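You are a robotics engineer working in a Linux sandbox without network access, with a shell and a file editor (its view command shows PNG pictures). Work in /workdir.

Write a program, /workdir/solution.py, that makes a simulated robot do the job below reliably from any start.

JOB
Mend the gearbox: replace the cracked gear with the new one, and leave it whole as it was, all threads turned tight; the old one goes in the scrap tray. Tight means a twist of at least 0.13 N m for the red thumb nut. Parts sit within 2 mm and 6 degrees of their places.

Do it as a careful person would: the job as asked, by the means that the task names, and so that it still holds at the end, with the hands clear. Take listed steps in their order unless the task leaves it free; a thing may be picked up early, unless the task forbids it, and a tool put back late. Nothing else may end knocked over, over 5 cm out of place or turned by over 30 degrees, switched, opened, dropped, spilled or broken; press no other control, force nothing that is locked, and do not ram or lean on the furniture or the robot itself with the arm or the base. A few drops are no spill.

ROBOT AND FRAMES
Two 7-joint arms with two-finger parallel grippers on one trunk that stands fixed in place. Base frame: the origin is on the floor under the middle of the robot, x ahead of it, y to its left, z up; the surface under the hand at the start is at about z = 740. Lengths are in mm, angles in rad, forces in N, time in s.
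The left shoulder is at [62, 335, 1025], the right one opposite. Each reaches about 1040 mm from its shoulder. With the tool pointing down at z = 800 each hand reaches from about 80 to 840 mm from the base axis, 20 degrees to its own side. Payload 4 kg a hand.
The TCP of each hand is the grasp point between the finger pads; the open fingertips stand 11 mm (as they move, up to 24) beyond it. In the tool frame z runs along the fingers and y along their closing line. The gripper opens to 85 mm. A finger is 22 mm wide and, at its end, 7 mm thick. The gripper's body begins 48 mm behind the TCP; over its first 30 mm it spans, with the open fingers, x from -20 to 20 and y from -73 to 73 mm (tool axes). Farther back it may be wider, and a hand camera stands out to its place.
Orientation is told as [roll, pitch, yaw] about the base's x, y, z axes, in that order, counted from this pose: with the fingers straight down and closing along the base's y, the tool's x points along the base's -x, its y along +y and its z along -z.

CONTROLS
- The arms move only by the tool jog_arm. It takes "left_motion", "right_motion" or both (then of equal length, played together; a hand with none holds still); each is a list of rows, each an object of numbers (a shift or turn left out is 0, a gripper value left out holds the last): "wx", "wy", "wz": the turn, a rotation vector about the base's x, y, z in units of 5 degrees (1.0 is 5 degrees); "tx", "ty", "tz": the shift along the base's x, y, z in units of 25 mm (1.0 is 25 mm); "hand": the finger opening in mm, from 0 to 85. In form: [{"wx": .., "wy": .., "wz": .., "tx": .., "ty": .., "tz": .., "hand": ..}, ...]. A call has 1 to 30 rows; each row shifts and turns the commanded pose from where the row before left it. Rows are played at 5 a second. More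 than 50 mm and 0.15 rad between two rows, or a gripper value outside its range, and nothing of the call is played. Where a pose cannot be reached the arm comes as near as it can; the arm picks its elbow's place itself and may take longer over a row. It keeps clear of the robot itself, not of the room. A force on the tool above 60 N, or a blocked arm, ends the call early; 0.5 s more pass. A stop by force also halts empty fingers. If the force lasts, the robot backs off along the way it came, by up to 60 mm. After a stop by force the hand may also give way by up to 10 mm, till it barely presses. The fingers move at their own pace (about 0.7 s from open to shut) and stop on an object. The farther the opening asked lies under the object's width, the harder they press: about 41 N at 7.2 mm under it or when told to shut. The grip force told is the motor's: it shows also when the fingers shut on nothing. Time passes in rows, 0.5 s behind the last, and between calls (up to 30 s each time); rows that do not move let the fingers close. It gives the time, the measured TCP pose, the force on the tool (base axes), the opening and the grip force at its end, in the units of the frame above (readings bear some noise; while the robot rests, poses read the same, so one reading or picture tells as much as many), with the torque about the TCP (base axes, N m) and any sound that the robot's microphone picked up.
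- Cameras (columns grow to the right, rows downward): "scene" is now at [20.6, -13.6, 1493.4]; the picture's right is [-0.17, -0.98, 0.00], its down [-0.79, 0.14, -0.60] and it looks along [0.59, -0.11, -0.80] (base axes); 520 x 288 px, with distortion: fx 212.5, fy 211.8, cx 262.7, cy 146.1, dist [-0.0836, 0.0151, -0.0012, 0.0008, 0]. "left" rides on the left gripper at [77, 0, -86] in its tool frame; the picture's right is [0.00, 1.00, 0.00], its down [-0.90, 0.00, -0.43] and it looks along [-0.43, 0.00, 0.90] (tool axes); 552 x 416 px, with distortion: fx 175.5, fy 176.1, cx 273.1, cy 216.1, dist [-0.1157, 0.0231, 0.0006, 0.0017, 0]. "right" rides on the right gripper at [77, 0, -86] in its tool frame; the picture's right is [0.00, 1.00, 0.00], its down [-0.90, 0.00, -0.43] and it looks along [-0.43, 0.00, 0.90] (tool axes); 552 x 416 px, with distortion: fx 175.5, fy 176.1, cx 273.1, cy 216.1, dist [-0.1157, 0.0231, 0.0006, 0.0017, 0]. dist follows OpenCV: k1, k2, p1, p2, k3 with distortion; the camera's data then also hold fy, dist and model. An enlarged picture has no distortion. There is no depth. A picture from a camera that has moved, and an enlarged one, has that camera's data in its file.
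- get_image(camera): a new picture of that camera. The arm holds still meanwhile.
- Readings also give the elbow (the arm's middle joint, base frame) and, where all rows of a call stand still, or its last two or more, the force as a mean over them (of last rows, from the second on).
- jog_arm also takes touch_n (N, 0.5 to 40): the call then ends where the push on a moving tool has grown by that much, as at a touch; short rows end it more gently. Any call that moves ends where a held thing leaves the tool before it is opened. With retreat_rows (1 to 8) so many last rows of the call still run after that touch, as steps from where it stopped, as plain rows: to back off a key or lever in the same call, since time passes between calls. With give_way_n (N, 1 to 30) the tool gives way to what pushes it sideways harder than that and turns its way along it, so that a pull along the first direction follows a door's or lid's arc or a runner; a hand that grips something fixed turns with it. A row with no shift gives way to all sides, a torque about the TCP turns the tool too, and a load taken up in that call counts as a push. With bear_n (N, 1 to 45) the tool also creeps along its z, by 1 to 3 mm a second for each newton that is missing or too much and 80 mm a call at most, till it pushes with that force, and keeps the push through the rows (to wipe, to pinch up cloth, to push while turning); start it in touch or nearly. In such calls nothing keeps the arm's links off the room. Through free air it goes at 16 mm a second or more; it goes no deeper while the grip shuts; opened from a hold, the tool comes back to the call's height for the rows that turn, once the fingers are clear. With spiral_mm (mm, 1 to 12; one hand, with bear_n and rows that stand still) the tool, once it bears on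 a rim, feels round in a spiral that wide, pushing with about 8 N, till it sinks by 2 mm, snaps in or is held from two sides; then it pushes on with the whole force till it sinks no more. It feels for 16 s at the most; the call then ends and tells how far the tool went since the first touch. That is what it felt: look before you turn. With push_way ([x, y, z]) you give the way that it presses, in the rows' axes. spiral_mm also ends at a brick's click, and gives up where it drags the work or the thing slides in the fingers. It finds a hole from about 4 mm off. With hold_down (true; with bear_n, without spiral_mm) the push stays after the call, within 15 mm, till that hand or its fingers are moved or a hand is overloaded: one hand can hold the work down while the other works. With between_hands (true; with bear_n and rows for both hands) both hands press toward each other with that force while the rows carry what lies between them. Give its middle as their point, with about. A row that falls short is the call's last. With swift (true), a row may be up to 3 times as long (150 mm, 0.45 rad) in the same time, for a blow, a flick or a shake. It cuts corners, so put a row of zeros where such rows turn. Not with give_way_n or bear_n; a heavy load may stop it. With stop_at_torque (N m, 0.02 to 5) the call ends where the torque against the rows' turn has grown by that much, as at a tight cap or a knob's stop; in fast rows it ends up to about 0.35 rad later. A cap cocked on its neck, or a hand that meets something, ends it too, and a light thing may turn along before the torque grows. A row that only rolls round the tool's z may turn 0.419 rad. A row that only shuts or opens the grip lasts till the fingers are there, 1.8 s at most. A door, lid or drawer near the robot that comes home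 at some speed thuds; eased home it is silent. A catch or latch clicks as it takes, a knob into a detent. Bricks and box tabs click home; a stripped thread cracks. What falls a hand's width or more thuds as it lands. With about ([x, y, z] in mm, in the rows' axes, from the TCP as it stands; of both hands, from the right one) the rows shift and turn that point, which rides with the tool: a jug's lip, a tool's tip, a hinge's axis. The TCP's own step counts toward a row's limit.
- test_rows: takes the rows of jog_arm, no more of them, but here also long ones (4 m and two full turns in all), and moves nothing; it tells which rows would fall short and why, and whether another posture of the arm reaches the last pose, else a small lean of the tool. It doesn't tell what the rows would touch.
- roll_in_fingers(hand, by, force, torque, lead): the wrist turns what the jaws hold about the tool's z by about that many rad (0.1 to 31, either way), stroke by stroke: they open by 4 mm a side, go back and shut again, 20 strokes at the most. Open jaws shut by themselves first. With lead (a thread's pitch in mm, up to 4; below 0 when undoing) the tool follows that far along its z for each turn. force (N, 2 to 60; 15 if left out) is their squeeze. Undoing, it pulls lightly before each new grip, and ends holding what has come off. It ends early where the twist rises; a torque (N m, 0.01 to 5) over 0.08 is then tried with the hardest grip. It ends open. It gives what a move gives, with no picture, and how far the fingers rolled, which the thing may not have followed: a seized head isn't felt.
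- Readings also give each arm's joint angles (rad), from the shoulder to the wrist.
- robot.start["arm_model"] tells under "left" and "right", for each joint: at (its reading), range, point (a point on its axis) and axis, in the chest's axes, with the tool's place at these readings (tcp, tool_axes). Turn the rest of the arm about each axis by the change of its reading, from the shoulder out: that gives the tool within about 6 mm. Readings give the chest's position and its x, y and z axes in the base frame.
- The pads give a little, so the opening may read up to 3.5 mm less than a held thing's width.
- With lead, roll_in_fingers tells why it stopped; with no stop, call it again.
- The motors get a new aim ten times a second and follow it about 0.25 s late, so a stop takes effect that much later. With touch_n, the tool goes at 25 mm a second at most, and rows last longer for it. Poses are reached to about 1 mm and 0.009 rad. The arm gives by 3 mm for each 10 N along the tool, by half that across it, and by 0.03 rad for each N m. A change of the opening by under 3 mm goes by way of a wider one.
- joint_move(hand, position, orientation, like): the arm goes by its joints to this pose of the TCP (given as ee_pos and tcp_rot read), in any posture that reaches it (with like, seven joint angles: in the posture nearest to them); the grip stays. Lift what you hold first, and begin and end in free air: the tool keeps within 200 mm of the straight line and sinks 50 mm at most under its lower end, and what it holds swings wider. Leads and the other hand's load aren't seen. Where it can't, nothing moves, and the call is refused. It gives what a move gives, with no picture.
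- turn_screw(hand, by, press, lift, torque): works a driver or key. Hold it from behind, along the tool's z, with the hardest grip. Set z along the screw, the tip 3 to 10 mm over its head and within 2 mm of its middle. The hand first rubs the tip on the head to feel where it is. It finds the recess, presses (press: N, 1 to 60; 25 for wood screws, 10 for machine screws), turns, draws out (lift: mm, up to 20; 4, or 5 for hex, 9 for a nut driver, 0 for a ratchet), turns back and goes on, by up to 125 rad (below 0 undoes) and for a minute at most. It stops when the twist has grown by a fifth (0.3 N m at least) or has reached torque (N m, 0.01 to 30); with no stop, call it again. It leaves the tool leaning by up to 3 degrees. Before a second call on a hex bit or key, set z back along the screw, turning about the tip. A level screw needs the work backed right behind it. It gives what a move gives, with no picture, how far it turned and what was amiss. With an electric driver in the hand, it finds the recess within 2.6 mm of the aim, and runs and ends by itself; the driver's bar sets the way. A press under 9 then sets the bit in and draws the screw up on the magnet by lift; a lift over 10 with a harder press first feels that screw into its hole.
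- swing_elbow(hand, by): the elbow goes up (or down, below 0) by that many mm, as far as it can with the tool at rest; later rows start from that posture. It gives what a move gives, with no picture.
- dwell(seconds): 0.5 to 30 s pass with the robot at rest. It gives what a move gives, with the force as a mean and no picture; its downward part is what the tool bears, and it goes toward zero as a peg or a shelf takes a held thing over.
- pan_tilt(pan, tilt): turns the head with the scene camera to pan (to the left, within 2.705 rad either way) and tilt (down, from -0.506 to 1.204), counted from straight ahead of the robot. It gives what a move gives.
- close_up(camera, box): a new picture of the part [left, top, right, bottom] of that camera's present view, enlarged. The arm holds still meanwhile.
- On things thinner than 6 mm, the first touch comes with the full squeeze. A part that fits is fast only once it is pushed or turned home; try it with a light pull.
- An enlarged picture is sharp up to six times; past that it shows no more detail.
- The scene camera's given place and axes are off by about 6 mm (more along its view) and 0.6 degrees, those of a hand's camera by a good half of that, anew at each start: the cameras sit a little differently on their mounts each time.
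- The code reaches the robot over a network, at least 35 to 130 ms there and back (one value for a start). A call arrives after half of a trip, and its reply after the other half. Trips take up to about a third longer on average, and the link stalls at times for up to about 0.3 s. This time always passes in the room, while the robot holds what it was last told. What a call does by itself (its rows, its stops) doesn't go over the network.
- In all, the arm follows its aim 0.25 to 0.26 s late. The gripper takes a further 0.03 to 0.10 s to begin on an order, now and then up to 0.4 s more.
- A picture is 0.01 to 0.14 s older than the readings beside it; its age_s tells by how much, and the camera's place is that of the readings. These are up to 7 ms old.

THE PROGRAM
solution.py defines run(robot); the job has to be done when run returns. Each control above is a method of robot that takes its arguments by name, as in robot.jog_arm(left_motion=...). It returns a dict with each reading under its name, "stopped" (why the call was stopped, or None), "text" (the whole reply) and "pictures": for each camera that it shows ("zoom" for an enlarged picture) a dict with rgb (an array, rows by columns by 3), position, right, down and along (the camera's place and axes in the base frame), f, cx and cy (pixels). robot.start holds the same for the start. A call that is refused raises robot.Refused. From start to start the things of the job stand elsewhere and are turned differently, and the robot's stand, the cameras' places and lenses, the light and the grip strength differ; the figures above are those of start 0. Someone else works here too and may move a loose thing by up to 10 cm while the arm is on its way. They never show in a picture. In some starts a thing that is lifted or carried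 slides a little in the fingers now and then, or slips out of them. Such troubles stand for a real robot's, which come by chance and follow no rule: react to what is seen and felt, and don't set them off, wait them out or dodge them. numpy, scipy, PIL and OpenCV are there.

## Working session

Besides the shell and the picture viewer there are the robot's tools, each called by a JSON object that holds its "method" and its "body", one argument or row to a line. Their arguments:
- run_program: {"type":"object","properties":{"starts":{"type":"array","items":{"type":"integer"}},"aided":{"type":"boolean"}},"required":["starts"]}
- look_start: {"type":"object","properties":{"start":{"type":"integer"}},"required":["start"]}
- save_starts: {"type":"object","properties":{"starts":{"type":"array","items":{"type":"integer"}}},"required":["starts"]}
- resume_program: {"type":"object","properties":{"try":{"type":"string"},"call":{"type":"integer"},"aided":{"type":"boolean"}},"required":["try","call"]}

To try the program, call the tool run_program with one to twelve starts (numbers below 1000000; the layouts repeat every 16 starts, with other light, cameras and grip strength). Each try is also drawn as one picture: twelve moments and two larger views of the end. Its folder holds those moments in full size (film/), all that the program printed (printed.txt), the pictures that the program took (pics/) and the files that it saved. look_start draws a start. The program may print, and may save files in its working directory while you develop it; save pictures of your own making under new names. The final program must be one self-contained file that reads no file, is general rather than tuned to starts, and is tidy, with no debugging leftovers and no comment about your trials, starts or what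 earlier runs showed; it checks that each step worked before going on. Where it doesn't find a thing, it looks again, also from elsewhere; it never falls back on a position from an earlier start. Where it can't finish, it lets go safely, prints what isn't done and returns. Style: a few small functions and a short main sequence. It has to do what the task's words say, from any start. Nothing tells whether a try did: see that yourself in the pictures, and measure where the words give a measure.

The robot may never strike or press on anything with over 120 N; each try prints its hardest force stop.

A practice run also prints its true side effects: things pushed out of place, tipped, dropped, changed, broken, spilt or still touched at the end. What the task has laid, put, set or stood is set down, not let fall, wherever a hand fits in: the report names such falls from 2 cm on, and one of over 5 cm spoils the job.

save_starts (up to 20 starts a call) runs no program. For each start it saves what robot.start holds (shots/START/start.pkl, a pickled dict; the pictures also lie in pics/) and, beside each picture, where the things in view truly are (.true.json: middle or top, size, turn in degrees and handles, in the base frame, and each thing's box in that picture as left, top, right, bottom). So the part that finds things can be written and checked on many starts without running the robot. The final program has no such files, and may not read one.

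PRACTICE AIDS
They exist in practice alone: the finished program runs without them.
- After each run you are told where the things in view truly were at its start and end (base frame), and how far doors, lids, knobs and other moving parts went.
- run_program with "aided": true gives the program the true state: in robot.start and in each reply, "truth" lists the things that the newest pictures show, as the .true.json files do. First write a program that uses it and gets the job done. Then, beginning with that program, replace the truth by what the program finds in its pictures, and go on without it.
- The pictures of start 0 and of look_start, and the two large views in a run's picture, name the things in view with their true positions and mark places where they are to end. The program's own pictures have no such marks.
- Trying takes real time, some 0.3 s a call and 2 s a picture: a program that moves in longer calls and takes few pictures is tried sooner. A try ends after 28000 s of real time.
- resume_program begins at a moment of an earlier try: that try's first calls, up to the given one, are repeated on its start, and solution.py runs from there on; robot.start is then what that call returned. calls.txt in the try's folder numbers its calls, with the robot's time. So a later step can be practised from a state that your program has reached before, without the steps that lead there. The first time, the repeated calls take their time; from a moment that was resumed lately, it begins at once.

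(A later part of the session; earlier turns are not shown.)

{"method": "run_program", "body": {
  "starts": [0,1,2,3,4,8,11,12],
  "aided": true
}}

```text
start 0: the program ran to its end; ended at 303 s after 169 calls; force stops 0; side effects: pressed on wallx- with the arm or base; picture: runs/028_start0/film.png
truly, at the start (base frame, mm): white gear middle [584.0, -26.0, 799.0], turned -90.0 degrees; new gear middle [476.0, -207.0, 749.0], turned 113.0 degrees; green gear middle [584.0, -103.0, 808.0], turned -90.0 degrees; bridge bar middle [584.0, -60.0, 826.0], turned -90.0 degrees; red thumb nut middle [584.0, 42.0, 836.0], turned -90.0 degrees; red thumb nut middle [584.0, -162.0, 836.0], turned -90.0 degrees; cracked gear middle [584.0, -64.0, 794.0], turned -90.0 degrees; scrap tray top [609.0, -295.0, 744.0], turned -94.0 degrees; scrap tray middle [609.0, -295.0, 754.0], turned -94.0 degrees; motor pinion middle [584.0, 12.0, 781.0], turned to 0.0 degrees (shut 0.0, open 360.0)
truly, at the end (base frame, mm): white gear middle [584.0, -26.0, 799.0], turned -90.0 degrees; new gear middle [476.0, -207.0, 749.0], turned 113.0 degrees; green gear middle [584.0, -103.0, 808.0], turned -90.0 degrees; bridge bar middle [584.0, -60.0, 826.0], turned -90.0 degrees; red thumb nut middle [584.0, 42.0, 836.0], turned -90.0 degrees; red thumb nut middle [584.0, -162.0, 836.0], turned -90.0 degrees; cracked gear middle [584.0, -64.0, 794.0], turned -90.0 degrees; scrap tray top [609.0, -295.0, 744.0], turned -94.0 degrees; motor pinion middle [584.0, 12.0, 781.0], turned to 0.0 degrees (shut 0.0, open 360.0); black lead middle [442.0, 412.0, 743.0]; blue lead middle [442.0, 572.0, 743.0]; black plug middle [550.0, 457.0, 745.0], turned -90.0 degrees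; black plug middle [550.0, 367.0, 745.0], turned -90.0 degrees; blue plug middle [550.0, 527.0, 745.0], turned -90.0 degrees; scrap tray middle [609.0, -295.0, 754.0], turned -94.0 degrees
truly, parts that move: motor pinion turns from 0 (shut) to 360 (open) degrees: 0 at the start, 0 to 0 on the way, 0 at the end

start 1: the program ran to its end; ended at 291 s after 159 calls; force stops 0; side effects: pressed on wallx- with the arm or base; picture: runs/028_start1/film.png
truly, at the start (base frame, mm): white gear middle [484.0, -76.0, 799.0], turned -90.0 degrees; new gear middle [351.0, -194.0, 749.0], turned 71.0 degrees; green gear middle [484.0, -152.0, 808.0], turned -90.0 degrees; bridge bar middle [484.0, -110.0, 826.0], turned -90.0 degrees; red thumb nut middle [484.0, -8.0, 836.0], turned -90.0 degrees; red thumb nut middle [484.0, -212.0, 836.0], turned -90.0 degrees; cracked gear middle [484.0, -114.0, 794.0], turned -90.0 degrees; scrap tray top [433.0, -376.0, 744.0], turned -65.0 degrees; motor pinion middle [484.0, -38.0, 781.0], turned to 0.0 degrees (shut 0.0, open 360.0); scrap tray middle [433.0, -376.0, 754.0], turned -65.0 degrees; black plug middle [450.0, 317.0, 745.0], turned -90.0 degrees; gearbox leaflet middle [724.0, -53.0, 873.0], turned -70.0 degrees; black lead middle [341.0, 362.0, 743.0]
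truly, at the end (base frame, mm): white gear middle [484.0, -76.0, 799.0], turned -90.0 degrees; new gear middle [350.0, -192.0, 749.0], turned 67.0 degrees; green gear middle [484.0, -152.0, 808.0], turned -90.0 degrees; bridge bar middle [484.0, -110.0, 826.0], turned -90.0 degrees; red thumb nut middle [484.0, -8.0, 836.0], turned -90.0 degrees; red thumb nut middle [484.0, -212.0, 836.0], turned -90.0 degrees; cracked gear middle [484.0, -114.0, 794.0], turned -90.0 degrees; scrap tray top [433.0, -376.0, 744.0], turned -65.0 degrees; motor pinion middle [484.0, -38.0, 781.0], turned to 0.0 degrees (shut 0.0, open 360.0); gearbox leaflet middle [724.0, -53.0, 873.0], turned -70.0 degrees; black plug middle [450.0, 407.0, 745.0], turned -90.0 degrees; blue plug middle [450.0, 477.0, 745.0], turned -90.0 degrees; black lead middle [341.0, 362.0, 743.0]; blue lead middle [342.0, 522.0, 743.0]; black plug middle [450.0, 317.0, 745.0], turned -90.0 degrees; motor stand middle [599.0, 397.0, 806.0], turned -90.0 degrees
truly, parts that move: motor pinion turns from 0 (shut) to 360 (open) degrees: 0 at the start, 0 to 0 on the way, 0 at the end

start 2: the program ran to its end; ended at 314 s after 188 calls; force stops 0; side effects: none; picture: runs/028_start2/film.png
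truly, at the start (base frame, mm): white gear middle [484.0, -26.0, 799.0], turned -90.0 degrees; new gear middle [363.0, -300.0, 749.0], turned 60.0 degrees; green gear middle [484.0, -103.0, 808.0], turned -90.0 degrees; bridge bar middle [484.0, -60.0, 826.0], turned -90.0 degrees; red thumb nut middle [484.0, 42.0, 836.0], turned -90.0 degrees; red thumb nut middle [484.0, -162.0, 836.0], turned -90.0 degrees; cracked gear middle [484.0, -64.0, 794.0], turned -90.0 degrees; scrap tray top [509.0, -295.0, 744.0], turned -94.0 degrees; scrap tray middle [509.0, -295.0, 754.0], turned -94.0 degrees; gearbox leaflet middle [638.0, 68.0, 873.0], turned -89.0 degrees; motor pinion middle [484.0, 12.0, 781.0], turned to 0.0 degrees (shut 0.0, open 360.0)
truly, at the end (base frame, mm): white gear middle [484.0, -26.0, 799.0], turned -90.0 degrees; new gear middle [349.0, -212.0, 749.0], turned 136.0 degrees; green gear middle [484.0, -103.0, 808.0], turned -90.0 degrees; bridge bar middle [484.0, -60.0, 826.0], turned -90.0 degrees; red thumb nut middle [484.0, 42.0, 836.0], turned -90.0 degrees; red thumb nut middle [484.0, -162.0, 836.0], turned -90.0 degrees; cracked gear middle [484.0, -64.0, 794.0], turned -90.0 degrees; scrap tray top [509.0, -295.0, 744.0], turned -94.0 degrees; motor pinion middle [484.0, 12.0, 781.0], turned to 0.0 degrees (shut 0.0, open 360.0); gearbox leaflet middle [638.0, 68.0, 873.0], turned -89.0 degrees; black lead middle [342.0, 412.0, 743.0]; black plug middle [450.0, 457.0, 745.0], turned -90.0 degrees; black plug middle [450.0, 367.0, 745.0], turned -90.0 degrees; scrap tray middle [509.0, -295.0, 754.0], turned -94.0 degrees; blue plug middle [450.0, 527.0, 745.0], turned -90.0 degrees; motor stand middle [599.0, 447.0, 806.0],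 turned -90.0 degrees
truly, parts that move: motor pinion turns from 0 (shut) to 360 (open) degrees: 0 at the start, 0 to 0 on the way, 0 at the end

start 3: the program ran to its end; ended at 342 s after 198 calls; force stops 0; side effects: none; picture: runs/028_start3/film.png
truly, at the start (base frame, mm): white gear middle [484.0, -26.0, 799.0], turned -90.0 degrees; new gear middle [408.0, -56.0, 749.0], turned -11.0 degrees; green gear middle [484.0, -103.0, 808.0], turned -90.0 degrees; bridge bar middle [484.0, -60.0, 826.0], turned -90.0 degrees; red thumb nut middle [484.0, 42.0, 836.0], turned -90.0 degrees; red thumb nut middle [484.0, -162.0, 836.0], turned -90.0 degrees; cracked gear middle [484.0, -64.0, 794.0], turned -90.0 degrees; scrap tray top [323.0, -337.0, 744.0], turned -56.0 degrees; motor pinion middle [484.0, 12.0, 781.0], turned to 0.0 degrees (shut 0.0, open 360.0); scrap tray middle [323.0, -337.0, 754.0], turned -56.0 degrees; gearbox leaflet middle [765.0, -173.0, 873.0], turned -87.0 degrees
truly, at the end (base frame, mm): white gear middle [484.0, -26.0, 799.0], turned -90.0 degrees; new gear middle [376.0, -98.0, 749.0], turned 162.0 degrees; green gear middle [484.0, -103.0, 808.0], turned -90.0 degrees; brass sleeve middle [484.0, -64.0, 812.0], turned -90.0 degrees; bridge bar middle [484.0, -60.0, 826.0], turned -90.0 degrees; red thumb nut middle [484.0, 42.0, 836.0], turned -90.0 degrees; red thumb nut middle [484.0, -162.0, 836.0], turned -90.0 degrees; cracked gear middle [484.0, -64.0, 794.0], turned -90.0 degrees; scrap tray top [323.0, -337.0, 744.0], turned -56.0 degrees; motor pinion middle [484.0, 12.0, 781.0], turned to 0.0 degrees (shut 0.0, open 360.0); black lead middle [342.0, 412.0, 743.0]; black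 plug middle [450.0, 457.0, 745.0], turned -90.0 degrees; black plug middle [450.0, 367.0, 745.0], turned -90.0 degrees; blue plug middle [450.0, 527.0, 745.0], turned -90.0 degrees; motor stand middle [599.0, 447.0, 806.0], turned -90.0 degrees; blue lead middle [342.0, 572.0, 743.0]
truly, parts that move: motor pinion turns from 0 (shut) to 360 (open) degrees: 0 at the start, 0 to 0 on the way, 0 at the end

start 4: the program ran to its end; ended at 295 s after 165 calls; force stops 0; side effects: pressed on wallx- with the arm or base; picture: runs/028_start4/film.png
truly, at the start (base frame, mm): white gear middle [484.0, -76.0, 799.0], turned -90.0 degrees; new gear middle [285.0, -353.0, 749.0], turned -80.0 degrees; green gear middle [484.0, -153.0, 808.0], turned -90.0 degrees; bridge bar middle [484.0, -110.0, 826.0], turned -90.0 degrees; red thumb nut middle [484.0, -8.0, 836.0], turned -90.0 degrees; red thumb nut middle [484.0, -212.0, 836.0], turned -90.0 degrees; cracked gear middle [484.0, -114.0, 794.0], turned -90.0 degrees; scrap tray top [359.0, -188.0, 744.0], turned -53.0 degrees; motor pinion middle [484.0, -38.0, 781.0], turned to 0.0 degrees (shut 0.0, open 360.0); scrap tray middle [359.0, -188.0, 754.0], turned -53.0 degrees; gearbox leaflet middle [665.0, -182.0, 873.0], turned -88.0 degrees
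truly, at the end (base frame, mm): white gear middle [484.0, -76.0, 799.0], turned -90.0 degrees; new gear middle [287.0, -351.0, 749.0], turned -82.0 degrees; green gear middle [484.0, -153.0, 808.0], turned -90.0 degrees; bridge bar middle [484.0, -110.0, 826.0], turned -90.0 degrees; red thumb nut middle [484.0, -8.0, 836.0], turned -90.0 degrees; red thumb nut middle [484.0, -212.0, 836.0], turned -90.0 degrees; cracked gear middle [484.0, -114.0, 794.0], turned -90.0 degrees; scrap tray top [359.0, -188.0, 744.0], turned -53.0 degrees; scrap tray middle [359.0, -188.0, 754.0], turned -53.0 degrees; gearbox leaflet middle [665.0, -182.0, 873.0], turned -88.0 degrees; black plug middle [450.0, 407.0, 745.0], turned -90.0 degrees; black lead middle [342.0, 362.0, 743.0]; blue plug middle [450.0, 477.0, 745.0], turned -90.0 degrees; blue lead middle [342.0, 522.0, 743.0]; black plug middle [450.0, 317.0, 745.0], turned -90.0 degrees; motor stand middle [599.0, 397.0, 806.0], turned -90.0 degrees
truly, parts that move: motor pinion turns from 0 (shut) to 360 (open) degrees: 0 at the start, 0 to 0 on the way, 0 at the end

start 8: the program ran to its end; ended at 1196 s after 630 calls; force stops 0; side effects: none; picture: runs/028_start8/film.png
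truly, at the start (base frame, mm): white gear middle [434.0, -76.0, 799.0], turned -90.0 degrees; new gear middle [370.0, -380.0, 749.0], turned -151.0 degrees; green gear middle [434.0, -153.0, 808.0], turned -90.0 degrees; bridge bar middle [434.0, -110.0, 826.0], turned -90.0 degrees; red thumb nut middle [434.0, -8.0, 836.0], turned -90.0 degrees; red thumb nut middle [434.0, -212.0, 836.0], turned -90.0 degrees; cracked gear middle [434.0, -114.0, 794.0], turned -90.0 degrees; scrap tray top [291.0, -192.0, 744.0], turned -117.0 degrees; motor pinion middle [434.0, -38.0, 781.0], turned to 0.0 degrees (shut 0.0, open 360.0); gearbox leaflet middle [725.0, -153.0, 873.0], turned -95.0 degrees; scrap tray middle [291.0, -192.0, 754.0], turned -117.0 degrees; motor stand middle [549.0, 397.0, 806.0], turned -90.0 degrees; black plug middle [400.0, 317.0, 745.0], turned -90.0 degrees
truly, at the end (base frame, mm): white gear middle [434.0, -76.0, 799.0], turned -90.0 degrees; new gear middle [293.0, -51.0, 749.0], turned 153.0 degrees; green gear middle [293.0, 159.0, 753.0], turned -90.0 degrees; brass sleeve middle [295.0, 71.0, 749.0], turned -90.0 degrees; bridge bar middle [224.0, 10.0, 744.0], turned -90.0 degrees; red thumb nut middle [334.0, 101.0, 746.0], turned -77.0 degrees; red thumb nut middle [293.0, 25.0, 746.0], turned -76.0 degrees; cracked gear middle [434.0, -114.0, 794.0], turned -90.0 degrees; scrap tray top [291.0, -192.0, 744.0], turned -117.0 degrees; motor pinion middle [434.0, -38.0, 781.0], turned to 0.0 degrees (shut 0.0, open 360.0); scrap tray middle [291.0, -192.0, 754.0], turned -117.0 degrees; black plug middle [400.0, 407.0, 745.0], turned -90.0 degrees; motor stand middle [549.0, 397.0, 806.0], turned -90.0 degrees; blue plug middle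 [400.0, 477.0, 745.0], turned -90.0 degrees; gearbox leaflet middle [725.0, -153.0, 873.0], turned -95.0 degrees; black plug middle [400.0, 317.0, 745.0], turned -90.0 degrees
truly, parts that move: motor pinion turns from 0 (shut) to 360 (open) degrees: 0 at the start, 0 to 0 on the way, 0 at the end

start 11: the program ran to its end; ended at 836 s after 441 calls; force stops 0; side effects: pressed on wallx- with the arm or base; picture: runs/028_start11/film.png
truly, at the start (base frame, mm): white gear middle [434.0, -26.0, 799.0], turned -90.0 degrees; new gear middle [273.0, -76.0, 749.0], turned -135.0 degrees; green gear middle [434.0, -103.0, 808.0], turned -90.0 degrees; bridge bar middle [434.0, -60.0, 826.0], turned -90.0 degrees; red thumb nut middle [434.0, 42.0, 836.0], turned -90.0 degrees; red thumb nut middle [434.0, -162.0, 836.0], turned -90.0 degrees; cracked gear middle [434.0, -64.0, 794.0], turned -90.0 degrees; scrap tray top [383.0, -305.0, 744.0], turned 44.0 degrees; gearbox leaflet middle [634.0, 22.0, 873.0], turned -91.0 degrees; scrap tray middle [383.0, -305.0, 754.0], turned 44.0 degrees; motor pinion middle [434.0, 12.0, 781.0], turned to 0.0 degrees (shut 0.0, open 360.0); black plug middle [400.0, 367.0, 745.0], turned -90.0 degrees; motor stand middle [549.0, 447.0, 806.0], turned -90.0 degrees
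truly, at the end (base frame, mm): white gear middle [434.0, -26.0, 799.0], turned -90.0 degrees; new gear middle [294.0, -59.0, 749.0], turned -144.0 degrees; green gear middle [247.0, -151.0, 753.0], turned -84.0 degrees; bridge bar middle [345.0, 105.0, 744.0], turned -90.0 degrees; red thumb nut middle [293.0, 90.0, 746.0], turned -78.0 degrees; red thumb nut middle [294.0, 15.0, 746.0], turned -77.0 degrees; cracked gear middle [434.0, -64.0, 794.0], turned -90.0 degrees; scrap tray top [383.0, -305.0, 744.0], turned 44.0 degrees; motor pinion middle [434.0, 12.0, 781.0], turned to 0.0 degrees (shut 0.0, open 360.0); gearbox leaflet middle [634.0, 22.0, 873.0], turned -91.0 degrees; black plug middle [400.0, 457.0, 745.0], turned -90.0 degrees; black plug middle [400.0, 367.0, 745.0], turned -90.0 degrees; motor stand middle [549.0, 447.0, 806.0], turned -90.0 degrees; black lead middle [292.0, 412.0, 743.0]; blue plug middle [400.0, 527.0, 745.0], turned -90.0 degrees; scrap tray middle [383.0, -305.0, 754.0], turned 44.0 degrees
truly, parts that move: motor pinion turns from 0 (shut) to 360 (open) degrees: 0 at the start, 0 to 0 on the way, 0 at the end

start 12: the program ran to its end; ended at 1251 s after 658 calls; force stops 1, the hardest at 60 N; side effects: none; picture: runs/028_start12/film.png
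truly, at the start (base frame, mm): white gear middle [584.0, -26.0, 799.0], turned -90.0 degrees; new gear middle [491.0, -319.0, 749.0], turned -99.0 degrees; green gear middle [584.0, -102.0, 808.0], turned -90.0 degrees; bridge bar middle [584.0, -60.0, 826.0], turned -90.0 degrees; red thumb nut middle [584.0, 42.0, 836.0], turned -90.0 degrees; red thumb nut middle [584.0, -162.0, 836.0], turned -90.0 degrees; cracked gear middle [584.0, -64.0, 794.0], turned -90.0 degrees; scrap tray top [442.0, -113.0, 744.0], turned 30.0 degrees; motor pinion middle [584.0, 12.0, 781.0], turned to 0.0 degrees (shut 0.0, open 360.0); black plug middle [550.0, 367.0, 745.0], turned -90.0 degrees; black lead middle [441.0, 412.0, 743.0]; scrap tray middle [442.0, -113.0, 754.0], turned 30.0 degrees; gearbox leaflet middle [819.0, -17.0, 873.0], turned -99.0 degrees; black plug middle [550.0, 457.0, 745.0], turned -90.0 degrees; motor stand middle [699.0, 447.0, 806.0], turned -90.0 degrees
truly, at the end (base frame, mm): white gear middle [584.0, -26.0, 799.0], turned -90.0 degrees; new gear middle [444.0, 31.0, 749.0], turned 146.0 degrees; green gear middle [492.0, -351.0, 753.0], turned -81.0 degrees; brass sleeve middle [453.0, -224.0, 749.0], turned -90.0 degrees; bridge bar middle [373.0, 76.0, 744.0], turned -90.0 degrees; red thumb nut middle [463.0, 120.0, 746.0], turned -77.0 degrees; red thumb nut middle [482.0, -269.0, 746.0], turned -77.0 degrees; cracked gear middle [584.0, -64.0, 794.0], turned -90.0 degrees; scrap tray top [442.0, -113.0, 744.0], turned 30.0 degrees; scrap tray middle [442.0, -113.0, 754.0], turned 30.0 degrees; motor pinion middle [584.0, 12.0, 781.0], turned to 0.0 degrees (shut 0.0, open 360.0); black lead middle [441.0, 412.0, 743.0]; black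 plug middle [550.0, 457.0, 745.0], turned -90.0 degrees; blue lead middle [442.0, 572.0, 743.0]; black plug middle [550.0, 367.0, 745.0], turned -90.0 degrees; blue plug middle [550.0, 527.0, 745.0], turned -90.0 degrees
truly, parts that move: motor pinion turns from 0 (shut) to 360 (open) degrees: 0 at the start, 0 to 0 on the way, 0 at the end
```

```bash
cd /workdir; ls; ls runs | tail -30; cat flip_tail.py; cat build.sh
```

```text
all_scene.png
an.py
arm.pkl
base_exp.py
build.sh
ctx.sh
dev_tail.py
ed.py
el.py
exp_deck_tail.py
exp_elbow_tail.py
exp_full.py
exp_nut_tail.py
exp_reach_tail.py
exp_settle_tail.py
exp_sleeve_tail.py
exp_slip.py
f.sh
flip_tail.py
gs.py
inj.py
inj2.py
inj_tail.py
m1.png
m2.png
m3.png
main.py
main_v1.py
main_v2.py
main_v3.py
main_v4.py
main_v5.py
main_v5b.py
mont.py
mounts.pkl
mv.py
ortho.py
pics
pl.py
pm.py
rk.py
runs
scan_tail.py
shots
solution.py
start0
summ.py
t1.py
t10.py
t11.py
t12.py
t13.py
t14.py
t15.py
t16.py
t17.py
t18.py
t19.py
t2.py
t20.py
t3.py
t4.py
t5.py
t6.py
t7.py
t8.py
t9.py
th.py
tl.py
v2.py
vis.py
025_start51
025_start52
025_start53
025_start54
025_start55
025_start56
025_start57
025_start58
025_start59
026_start10
026_start12
026_start13
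026_start15
026_start2
026_start20
026_start27
026_start3
026_start5
026_start6
026_start8
026_start9
027_start3
028_start0
028_start1
028_start11
028_start12
028_start2
028_start3
028_start4
028_start8

def _flip(robot):
    job=Job(robot); hand=job.hand; take_up_posture(hand); job.attempt(job.find_gearbox)
    try:
        hand.go(np.array([440,-50,1090.]),ACROSS,0.0)
        hand.reading=robot.joint_move(hand='right',position=[440,-50,1090],orientation=[0,0,ACROSS],like=[0.36,0.7,-0.9,1.7,-2.5,-1.05,0.1])
        hand.go(np.array([400,-50,850.]),ACROSS,0.0)
        job.rise()
    except robot.Refused as e: print('REFUSED',e)
    def again(part):
        job.take(part); job.park(part)
    def tip(part):
        job.locate(part); part.inverted=True
        job.grasp(part); job.park(part)
    try:
        job.attempt(tip,job.new); print('TIPPED'); job.attempt(again,job.new); print('RIGHTED')
        for part in (*job.nuts,job.bar,job.sleeve,job.green): job.attempt(job.take_off,part)
        for part in (job.green,job.new,job.green):
            job.attempt(tip,part); print('TIPPED'); job.attempt(again,part); print('RIGHTED')
    except Mishap as m: print('Stopped',m)
    job.hand.go(np.array(LOOKOUTS[0]), ACROSS, 0.0)
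_main=_flip
def print(*a): _log('PRINT',*a)
cat main.py dev_tail.py > solution.py
```

```bash
cd /workdir; sed -n 1,480p main.py
```

```text
"""Mend the gearbox: strip it, scrap the cracked gear, fit the new one and build it up again.

The right arm does the work and its hand camera does the seeing. Lengths are in mm, angles in rad.
A part's place is the middle of its underside. The hand's yaw is 0 with its fingers closing along y;
its lean turns it about that closing line, with the wrist going away from the camera.
"""
from collections import namedtuple
from dataclasses import dataclass
from itertools import permutations, product

import cv2
import numpy as np
from scipy.optimize import least_squares
from scipy.spatial import cKDTree
from scipy.spatial.transform import Rotation

UP = np.array([0.0, 0.0, 1.0])

# The robot.
SHOULDER = np.array([62.0, -335.0, 1025.0])
WRIST, FINGERTIP, CAMERA = 309.0, 24.3, 77.0    # from the TCP
FOLDED_ARM = 256.0                              # the wrist comes no nearer to the shoulder
ELBOW_UP = [0.2, 0.2, 0.0, 1.5, 0.0, 1.45, -1.8]
ACROSS = np.pi / 2                              # the yaw at which the fingers close along x
LEFT_REST = np.array([380.0, 420.0, 1120.0])
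# The fingers, their links, the gripper, the wrist and the camera, as boxes that reach back to the arm:
# the middle and half the size along x, half the size along the closing line, and the front end.
HAND_BOXES = np.array([[0, 13, 9, -24], [0, 17, 30, 14], [0, 22, 54, 32], [0, 44, 34, 76], [-72, 32, 18, 62]])
GEAR_TIP = (-0.6, 1.4)                          # the leans at which a gear is taken and set down to turn it over

# The bench, and heights over it.
BENCH = np.array([450.0, -100.0, 740.0])
LOOKOUTS = [(430, -70, 1060), (430, -270, 1060), (430, 110, 1060)]
OTHER_LOOKOUTS = [(540, -100, 1090), (340, -100, 1060), (360, -220, 1060), (520, -300, 1090)]
SHAFT_TOP, BAR_TOP, TRAY_FLOOR = 88.0, 90.7, 4.0
TRAVEL = 150.0                                  # of the empty hand
OVER_GEARBOX, OVER_PARTS = 114.0, 42.0          # of a carried part

# The gearbox: along its bar from the middle, aside from that toward the robot, and up from the bench.
STUD = 102.0
SHAFTS = np.array([-42.6, -4.4, 33.8])
DECK = np.array([116.0, 36.0, 35.0])            # the top corner of the plate, which stands on legs
# The outlines of what stays on it, as (along, length, breadth, height): the deck, the white gear, the posts.
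FIXTURES = [(0, 236, 77, 29), (0, 236, 77, 36), (SHAFTS[2], 55, 55, 45),
            *((along, 12, 12, height) for along in (-STUD, *SHAFTS, STUD) for height in (60, 90))]

# The thumb nuts.
LOW_YAW, STROKE = 0.55, 2.4
THREAD = 34.0                   # a nut that is home has turned in at least this far
TIGHT = 0.28                    # N m

HUES = {'red': (0, 18), 'yellow': (42, 25), 'green': (130, 35)}

Blob = namedtuple('Blob', 'centre length breadth angle')


class Mishap(Exception):
    """A step did not work."""


@dataclass(eq=False)
class Part:
    name: str
    colour: str
    length: float
    breadth: float
    rim: float                  # height of its outline as seen from above
    height: float
    width: float = 0.0          # between the fingers
    reach: float = 0.0          # height at which the fingertips end
    along: float = 0.0          # its seat, along the bar
    level: float = 0.0          # its seat, over the bench
    worn: bool = False
    seated: bool = True         # it is to be felt for on its seat first
    place: np.ndarray = None    # where it was last seen, put or lost
    angle: float = ACROSS       # of its length; of its bore if it is toppled
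    toppled: bool = False       # it lies on its side
    inverted: bool = False      # it lies upside down

    @property
    def small(self):
        return self.length < 25

    @property
    def awry(self):
        return self.toppled or self.inverted

    @property
    def span(self):
        """Between the fingers now: what lies awry is held across its outline."""
        return self.breadth - 1 if self.awry else self.width

    @property
    def opening(self):
        return self.span + 14


def heading(angle):
    return np.array([np.cos(angle), np.sin(angle), 0.0])


def at_height(point, z):
    return np.array([point[0], point[1], z])


def apart(a, b):
    """Distance as seen from above."""
    return np.linalg.norm(a[:2] - b[:2])


def attitude(yaw, lean=0.0):
    return Rotation.from_euler('ZY', [yaw, lean])


def outline(length, breadth, angle=0.0):
    """Points round a level shape. The small things of the job are round and the large ones square."""
    points = np.array([heading(turn) for turn in np.arange(72) * np.pi / 36])
    if length > 100:
        points /= np.abs(points).max(1, keepdims=True)
    return attitude(angle).apply(points * [length / 2, breadth / 2, 0])


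# ---------------------------------------------------------------- seeing

def colour_mask(rgb, colour):
    rgb = np.maximum(rgb, 0) + 3
    hue, saturation, value = cv2.split(cv2.cvtColor(rgb, cv2.COLOR_RGB2HSV))
    if colour in HUES:
        middle, spread = HUES[colour]
        return (np.abs((hue - middle + 180) % 360 - 180) < spread) & (saturation > 0.33)
    blueness = np.uint8(100 * np.clip(np.log(rgb[..., 2] / rgb[..., 0]) + 0.3, 0, 1)) * (value > 25)
    mat = blueness > cv2.threshold(blueness[blueness > 0], 0, 1, cv2.THRESH_OTSU)[0]
    return mat if colour == 'mat' else ~mat & (saturation < 0.33)


def morph(mask, operation, size):
    disc = cv2.getStructuringElement(cv2.MORPH_ELLIPSE, (size, size))
    return cv2.morphologyEx(mask.astype(np.uint8), operation, disc)


def contours(mask):
    return cv2.findContours(mask, cv2.RETR_EXTERNAL, cv2.CHAIN_APPROX_NONE)[0]


def solid(mask, grain):
    """The mask without its cracks, holes and specks."""
    mask = morph(mask, cv2.MORPH_CLOSE, grain)
    return morph(cv2.drawContours(mask, contours(mask), -1, 1, cv2.FILLED), cv2.MORPH_OPEN, grain)


def ring(radius):
    """The brightness slopes around a dark disc."""
    offsets = np.mgrid[-17:18, -17:18].transpose(1, 2, 0)
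    distance = np.linalg.norm(offsets, axis=2, keepdims=True) + 1e-6
    weight = np.exp(-(distance - radius) ** 2 / 2)
    return (offsets / distance * weight / weight.sum()).astype(np.float32)


class View:
    """A picture and its camera, corrected by the shift and turn of the camera on its mount."""

    def __init__(self, picture, mount):
        self.picture = picture
        axes = np.column_stack([picture['right'], picture['down'], picture['along']])
        self.origin = picture['position'] + axes @ mount[:3]
        self.axes = axes @ Rotation.from_rotvec(mount[3:]).as_matrix()

    def project(self, points):
        lens = self.picture
        local = (points - self.origin) @ self.axes
        flat = local[..., :2] / np.maximum(local[..., 2:], 1)
        if 'dist' in lens:
            square = (flat ** 2).sum(-1, keepdims=True)
            flat = flat * (1 + lens['dist'][0] * square + lens['dist'][1] * square ** 2)
        return flat * [lens['f'], lens.get('fy', lens['f'])] + [lens['cx'], lens['cy']]

    def colours(self, points):
        pixels = self.project(points).astype(np.float32)
        return cv2.remap(self.picture['rgb'].astype(np.float32), pixels, None, cv2.INTER_CUBIC)

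    def around(self, centre, radius):
        """The colours on a level circle."""
        return self.colours(centre + radius * outline(2, 2)[None])

    def plan(self, centre, half, step):
        """The colours on a level square around centre, and the points that they belong to."""
        ticks = np.arange(-half, half, step)
        points = np.dstack(np.meshgrid(ticks, ticks, 0.0, indexing='ij')) + centre
        return self.colours(points), points

    def blobs(self, colour, centre, half, step, grain=0):
        """The patches of one colour on that square; with a grain, as solid shapes."""
        rgb, points = self.plan(centre, half, step)
        mask = morph(colour_mask(rgb, colour), cv2.MORPH_OPEN, 3)
        mask = solid(mask, grain) if grain else mask
        found = []
        for edge in cv2.findContours(mask, cv2.RETR_LIST, cv2.CHAIN_APPROX_NONE)[0]:
            edge = edge[:, 0, ::-1].astype(np.float32) * np.float32(step)
            if cv2.contourArea(edge, oriented=True) > 20:
                moments, (_, sides, degrees) = cv2.moments(edge), cv2.minAreaRect(edge)
                middle = points[0, 0] + np.array([moments['m10'], moments['m01'], 0]) / moments['m00']
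                angle = np.radians(degrees + 90 * (sides[1] > sides[0]))
                found.append(Blob(middle, max(sides) + step, min(sides) + step, angle))
        return found

    def lifted(self, blob, length):
        """A thing of that length that looks too large lies nearer to the camera, on top of something."""
        centre = self.origin + (blob.centre - self.origin) * length / blob.length
        return blob._replace(centre=centre - 4 * UP) if centre[2] > blob.centre[2] + 9 else blob

    def circles(self, centre, half, radius, tint=(1, 1, 1)):
        """The middles of the dark discs of about that radius on that square, the clearest first."""
        step = radius / 12
        rgb, points = self.plan(centre, half + 19 * step, step)
        slope = np.dstack(np.gradient(cv2.GaussianBlur(rgb @ np.float32(tint), (0, 0), 1)))
        slope /= cv2.dilate(np.linalg.norm(slope, axis=2), np.ones((7, 7)))[..., None] + 1
        score = np.max([cv2.matchTemplate(slope, ring(size), cv2.TM_CCORR) for size in (10, 11, 12, 13, 14.3)], 0)
        peaks = (score == cv2.dilate(score, np.ones((25, 25)))) & (score > 0.42)
        found = []
        for i, j in sorted(np.argwhere(peaks[2:-2, 2:-2]), key=lambda peak: -score[tuple(peak + 2)]):
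            weight = np.maximum(score[i:i + 5, j:j + 5, None] - 0.85 * score[i + 2, j + 2], 0)
            found.append((points[i + 17:i + 22, j + 17:j + 22] * weight).sum((0, 1)) / weight.sum())
        return found


def spot_gearbox(view):
    """Two red nuts with the green and the yellow gear between them: their middle and direction."""
    def centres(colour, height, least, most):
        blobs = view.blobs(colour, BENCH + height * UP, 480, 1.5)
        return [blob.centre for blob in blobs if least < blob.length < most]

    gears = [centres('green', 63, 10, 75), centres('yellow', 53, 15, 75)]
    for first, second in permutations(centres('red', 98, 12, 42), 2):
        middle, axis = (first + second) / 2, (second - first) / apart(first, second)
        if abs(apart(first, second) - 2 * STUD) < 20 and all(
                any(apart(gear, middle + along * axis) < 35 for gear in seen) for seen, along in zip(gears, SHAFTS)):
            return middle, axis
    return None


def shaft_holes(view, middle, axis):
    """The bar's three inner holes, in the order of the axis."""
    span = SHAFTS[2] - SHAFTS[0]
    for first, second, third in permutations(view.circles(middle, 66, 3.45)[:12], 3):
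        if apart(first + third, 2 * second) < 3 and apart((third - first) / span, axis) < 0.25:
            return np.array([first, second, third])
    return None


def solve_mount(sightings, middle, axis):
    """The camera's error on its mount and the middle hole, from the holes' pixels in several pictures."""
    def misses(guess):
        mount, holes = guess[:6], guess[6:9] + np.outer([-1, 0, 1], guess[9:])
        offsets = [(View(picture, mount).project(holes) - pixels).ravel() for picture, pixels in sightings]
        return np.concatenate(offsets + [mount[:3] / 10, mount[3:] / 0.02])

    guess = np.concatenate([np.zeros(6), middle, axis * (SHAFTS[1] - SHAFTS[0])])
    best = least_squares(misses, guess, loss='soft_l1', f_scale=0.5, x_scale='jac')
    if len(sightings) < 5 or np.median(np.abs(best.fun)) > 1:
        raise Mishap('the views of the bar do not agree')
    return best.x[:6], best.x[6:9]


def spot_bar(view, middle):
    """The loose bar, by its row of five holes."""
    holes, found = np.array(view.circles(middle, 160, 3.45)[:16]), []
    for first, last in permutations(holes, 2):
        centre, span, angle = (first + last) / 2, apart(first, last), np.arctan2(*(last - first)[1::-1])
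        along, aside, _ = attitude(-angle).apply(holes - centre).T * 2 * STUD / span
        miss = np.median([np.hypot(along - shaft, 5 * aside).min() for shaft in SHAFTS])
        if miss < 8 and -5 < span - 2 * STUD < 45:
            found.append((miss + span / 10, Blob(centre, span, 0, angle)))
    return view.lifted(min(found, key=lambda fit: fit[0])[1], 2 * STUD) if found else None


def spot_gears(view, gear, top):
    """What looks like that gear, be it flat or askew. A worn one has a dark ring inside its teeth."""
    def worn(centre):
        groove, face = (np.median(view.around(centre, radius).max(2)) for radius in (21, 19))
        return groove < 0.8 * face

    blobs = [view.lifted(blob, gear.length) for blob in view.blobs(gear.colour, top, 90, 0.6, grain=9)
             if -5 < blob.length - gear.length < 16 and blob.breadth > 0.6 * blob.length]
    return [blob for blob in blobs if blob.centre[2] > top[2] + 1 or worn(blob.centre) == gear.worn]


def spot_shapes(view, part, top):
    """What has the part's colour and size; a small part may lie on its side."""
    def misfit(blob):
        return np.abs(np.subtract(shapes, (blob.breadth, blob.length))).max(1).min()

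    shapes = [(part.breadth, part.length)] + part.small * [sorted((part.breadth, part.height))]
    blobs = view.blobs(part.colour, top, part.length / 2 + 60, 0.3 if part.small else 0.6, grain=9)
    return [blob for blob in blobs if misfit(blob) < 2 + 0.08 * part.length + 0.25 * apart(blob.centre, top)]


def spot_bores(view, nut, top):
    """Nuts by their bores, which show even against the red of the tray."""
    def in_nut(centre):
        bore, face = view.around(centre, 1), view.around(centre, 6)
        return colour_mask(face, nut.colour).all() and bore.max(2).mean() < 0.5 * face.max(2).min()

    return [Blob(centre, nut.length, nut.breadth, 0.0) for centre in view.circles(top, 70, 2.7) if in_nut(centre)]


# ---------------------------------------------------------------- moving

def row(shift=(0, 0, 0), turn=(0, 0, 0)):
    values = [*np.divide(shift, 25), *np.degrees(turn) / 5]
    return {key: float(value) for key, value in zip(('tx', 'ty', 'tz', 'wx', 'wy', 'wz'), values) if value}


def spin(angle, step=0.25):
    """Rows that turn the hand about the vertical, so slowly that the elbow need not swing out to help."""
    count = int(np.ceil(abs(angle) / step))
    return [row(turn=angle / count * UP) for _ in range(count)]


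def tcp_for(part, place, yaw, lean=0.0):
    """Where the TCP is while the hand holds a part that rests at that place."""
    reach = part.reach
    if part.awry:
        reach = 23 if lean == GEAR_TIP[1] else max(part.height - 18, 1.2)
    fingertip = place + (reach + 11 * abs(np.sin(lean))) * UP - 5 * np.sin(lean) * heading(yaw)
    return fingertip + FINGERTIP * attitude(yaw, lean).apply(UP)


def crowding(obstacles, part, place, yaw, lean=0.0):
    """A cost for how deeply the obstacles would reach into the hand as it opens round the part."""
    x, y, z = attitude(yaw, lean).apply(obstacles - tcp_for(part, place, yaw, lean), inverse=True).T[..., None]
    middle, half_x, half_y, front = HAND_BOXES.T
    depth = np.min([half_x - np.abs(x - middle), half_y + part.opening / 2 - np.abs(y), z - front], 0)
    return 60 * depth.max(0, initial=0).sum()


class Hand:
    """The right hand and its camera. Every move checks that the hand's load is still in it."""

    def __init__(self, robot):
        self.robot, self.reading = robot, robot.start
        self.mount = np.zeros(6)
        self.load = None
        self.first_pose = self.position, self.rotation

    @property
    def position(self):
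        return np.array(self.reading['right_ee_pos'])

    @property
    def rotation(self):
        return Rotation.from_euler('xyz', self.reading['right_tcp_rot'])

    @property
    def yaw(self):
        """Counted on past half a turn, as the wrist is wound."""
        yaw, wound = self.rotation.as_euler('ZYX')[0], self.reading['right_joint angles'][6] + np.pi
        return yaw + 2 * np.pi * round((wound - yaw) / (2 * np.pi))

    @property
    def lean(self):
        return self.rotation.as_euler('ZYX')[1]

    def holds(self, part):
        widths = np.array([part.span, part.height if part.toppled else part.span])
        return np.abs(widths - self.reading['right_grip_width']).min() < 3

    def play(self, rows, **options):
        """Runs the rows and tells whether something stopped them."""
        for first in range(0, len(rows), 30):
            self.reading = self.robot.jog_arm(right_motion=rows[first:first + 30], **options)
            if self.load and not self.holds(self.load):
                part, self.load = self.load, None
                part.place, part.inverted = at_height(self.position, part.place[2]), False
                raise Mishap(f'the {part.name} slipped out of the fingers')
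            if self.reading['stopped']:
                return True
        return False

    def turns_to(self, yaw, lean):
        """The angle to spin by first, and the turn that is left after that."""
        swing = yaw - self.yaw if abs(yaw - self.yaw) > 0.1 else 0.0
        return swing, (attitude(yaw, lean) * (attitude(swing) * self.rotation).inv()).as_rotvec()

    def go(self, position, yaw=None, lean=None, step=40, **options):
        """Spins to that yaw, then goes straight to that position. Tells whether something stopped it."""
        swing, turn = self.turns_to(self.yaw if yaw is None else yaw, self.lean if lean is None else lean)
        shift = position - self.position
        count = int(max(np.linalg.norm(shift) / step, np.linalg.norm(turn) / 0.12)) + 1
        rows = spin(swing, 0.25 if abs(self.lean) < 0.02 else 0.12) + [row(shift / count, turn / count)] * count
        return self.play(rows + [{}], **options)

    def follow(self, positions, yaw):
        """Spins to that yaw, then goes through those positions."""
        rows = spin(self.turns_to(yaw, 0.0)[0])
        for shift in np.diff([self.position, *positions], axis=0):
            count = int(np.linalg.norm(shift) / 45) + 1
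            rows += [row(shift / count)] * count
        self.play(rows + [{}])

    def can_go(self, positions, yaw, lean):
        swing, turn = self.turns_to(yaw, lean)
        first, *others = np.diff([self.position, *positions], axis=0)
        rows = spin(swing) + [row(first, turn)] + [row(shift) for shift in others]
        return 'every row is in reach' in self.robot.test_rows(right_motion=rows)['text']

    def settle(self, position, yaw, lean=0.0):
        """Goes there and works off what the arm falls short by."""
        self.go(position, yaw, lean)
        for _ in range(4):
            if np.linalg.norm(position - self.position) < 0.5:
                return
            self.play([row(np.clip(0.7 * (position - self.position), -3, 3)), {}])
        if np.linalg.norm(position - self.position) > 2:
            raise Mishap('the hand does not get to its place')

    def lower(self, position, step=5, **pose):
        """Feels its way down to that position. Gives the height at which it touched something, over it."""
        touched = self.go(position, step=step, touch_n=4, **pose)
        return max(self.position[2] - position[2], 0.01) if touched else 0.0

    def tug(self, rows):
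        """Runs the rows, then tells by a light pull whether the gripped thing is fast."""
        self.play(rows + [row(4 * UP), {}, {}])
        force = self.reading.get('right_mean force', self.reading['right_contact_force'])
        fast = force[2] < -2 or self.go(self.position + 8 * UP, step=3, touch_n=8)
        if fast:
            self.play([row(-4 * UP)])
        return fast

    def unwind(self, position):
        """Goes to that position in free air, and there gives the arm a raised elbow and an unwound wrist."""
        self.go(np.array(position))
        self.reading = self.robot.joint_move(hand='right', position=position, orientation=[0, 0, ACROSS], like=ELBOW_UP)

    def grip(self, opening):
        self.load = None
        self.play([{'hand': float(opening)}, {}, {}])

    def look(self, centre, half):
        """An enlarged picture of the level square around centre."""
        first_position, first_rotation = self.first_pose
        edge = centre + half * outline(2, 2)
        as_at_first = first_position + (first_rotation * self.rotation.inv()).apply(edge - self.position)
        whole = self.robot.start['pictures']['right']
        pixels = View(whole, self.mount).project(as_at_first)
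        box = np.clip([pixels.min(0) - 3, pixels.max(0) + 3], 0, whole['rgb'].shape[1::-1])
        reply = self.robot.close_up(camera='right', box=box.astype(int).ravel().tolist())
        return View(reply['pictures']['zoom'], self.mount)

    def survey(self, lookouts):
        """Wide pictures of the bench from high up."""
        views = []
        for lookout in lookouts:
            self.go(np.array(lookout), ACROSS, 0.0)
            views.append(View(self.robot.get_image(camera='right')['pictures']['right'], self.mount))
        return views


def take_up_posture(hand):
    """Puts the left hand aside and the right arm in order."""
    shift = LEFT_REST - hand.reading['left_ee_pos']
    count = int(np.linalg.norm(shift) / 40) + 1
    hand.robot.jog_arm(left_motion=[row(shift[2] / 4 * UP)] * 4 + [row(at_height(shift, 0) / count)] * count)
    hand.reading = hand.robot.swing_elbow(hand='right', by=60)
    hand.unwind([440, -240, 1090])


# ---------------------------------------------------------------- the job

class Job:
    """The parts, what is known of the bench, and the steps of the repair."""

    def __init__(self, robot):
        self.hand = Hand(robot)
        self.nuts = [Part('thumb nut', 'red', 20, 20, 12, 12, 18.7, 2.5, along, 90) for along in (-STUD, STUD)]
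        self.bar = Part('bar', 'grey', 226, 24, 8, 8, 24, 1.2, 0, 82)
        self.sleeve = Part('sleeve', 'yellow', 12, 12, 19, 19, 12, 3.2, SHAFTS[1], 63)
        self.green = Part('green gear', 'green', 55, 55, 8, 27, 20, 10.2, SHAFTS[0], 55)
        self.cracked = Part('cracked gear', 'yellow', 55, 55, 8, 18, 27, 9.2, SHAFTS[1], 45, worn=True)
        self.new = Part('new gear', 'yellow', 55, 55, 8, 18, 27, 9.2, SHAFTS[1], 45, seated=False)
```

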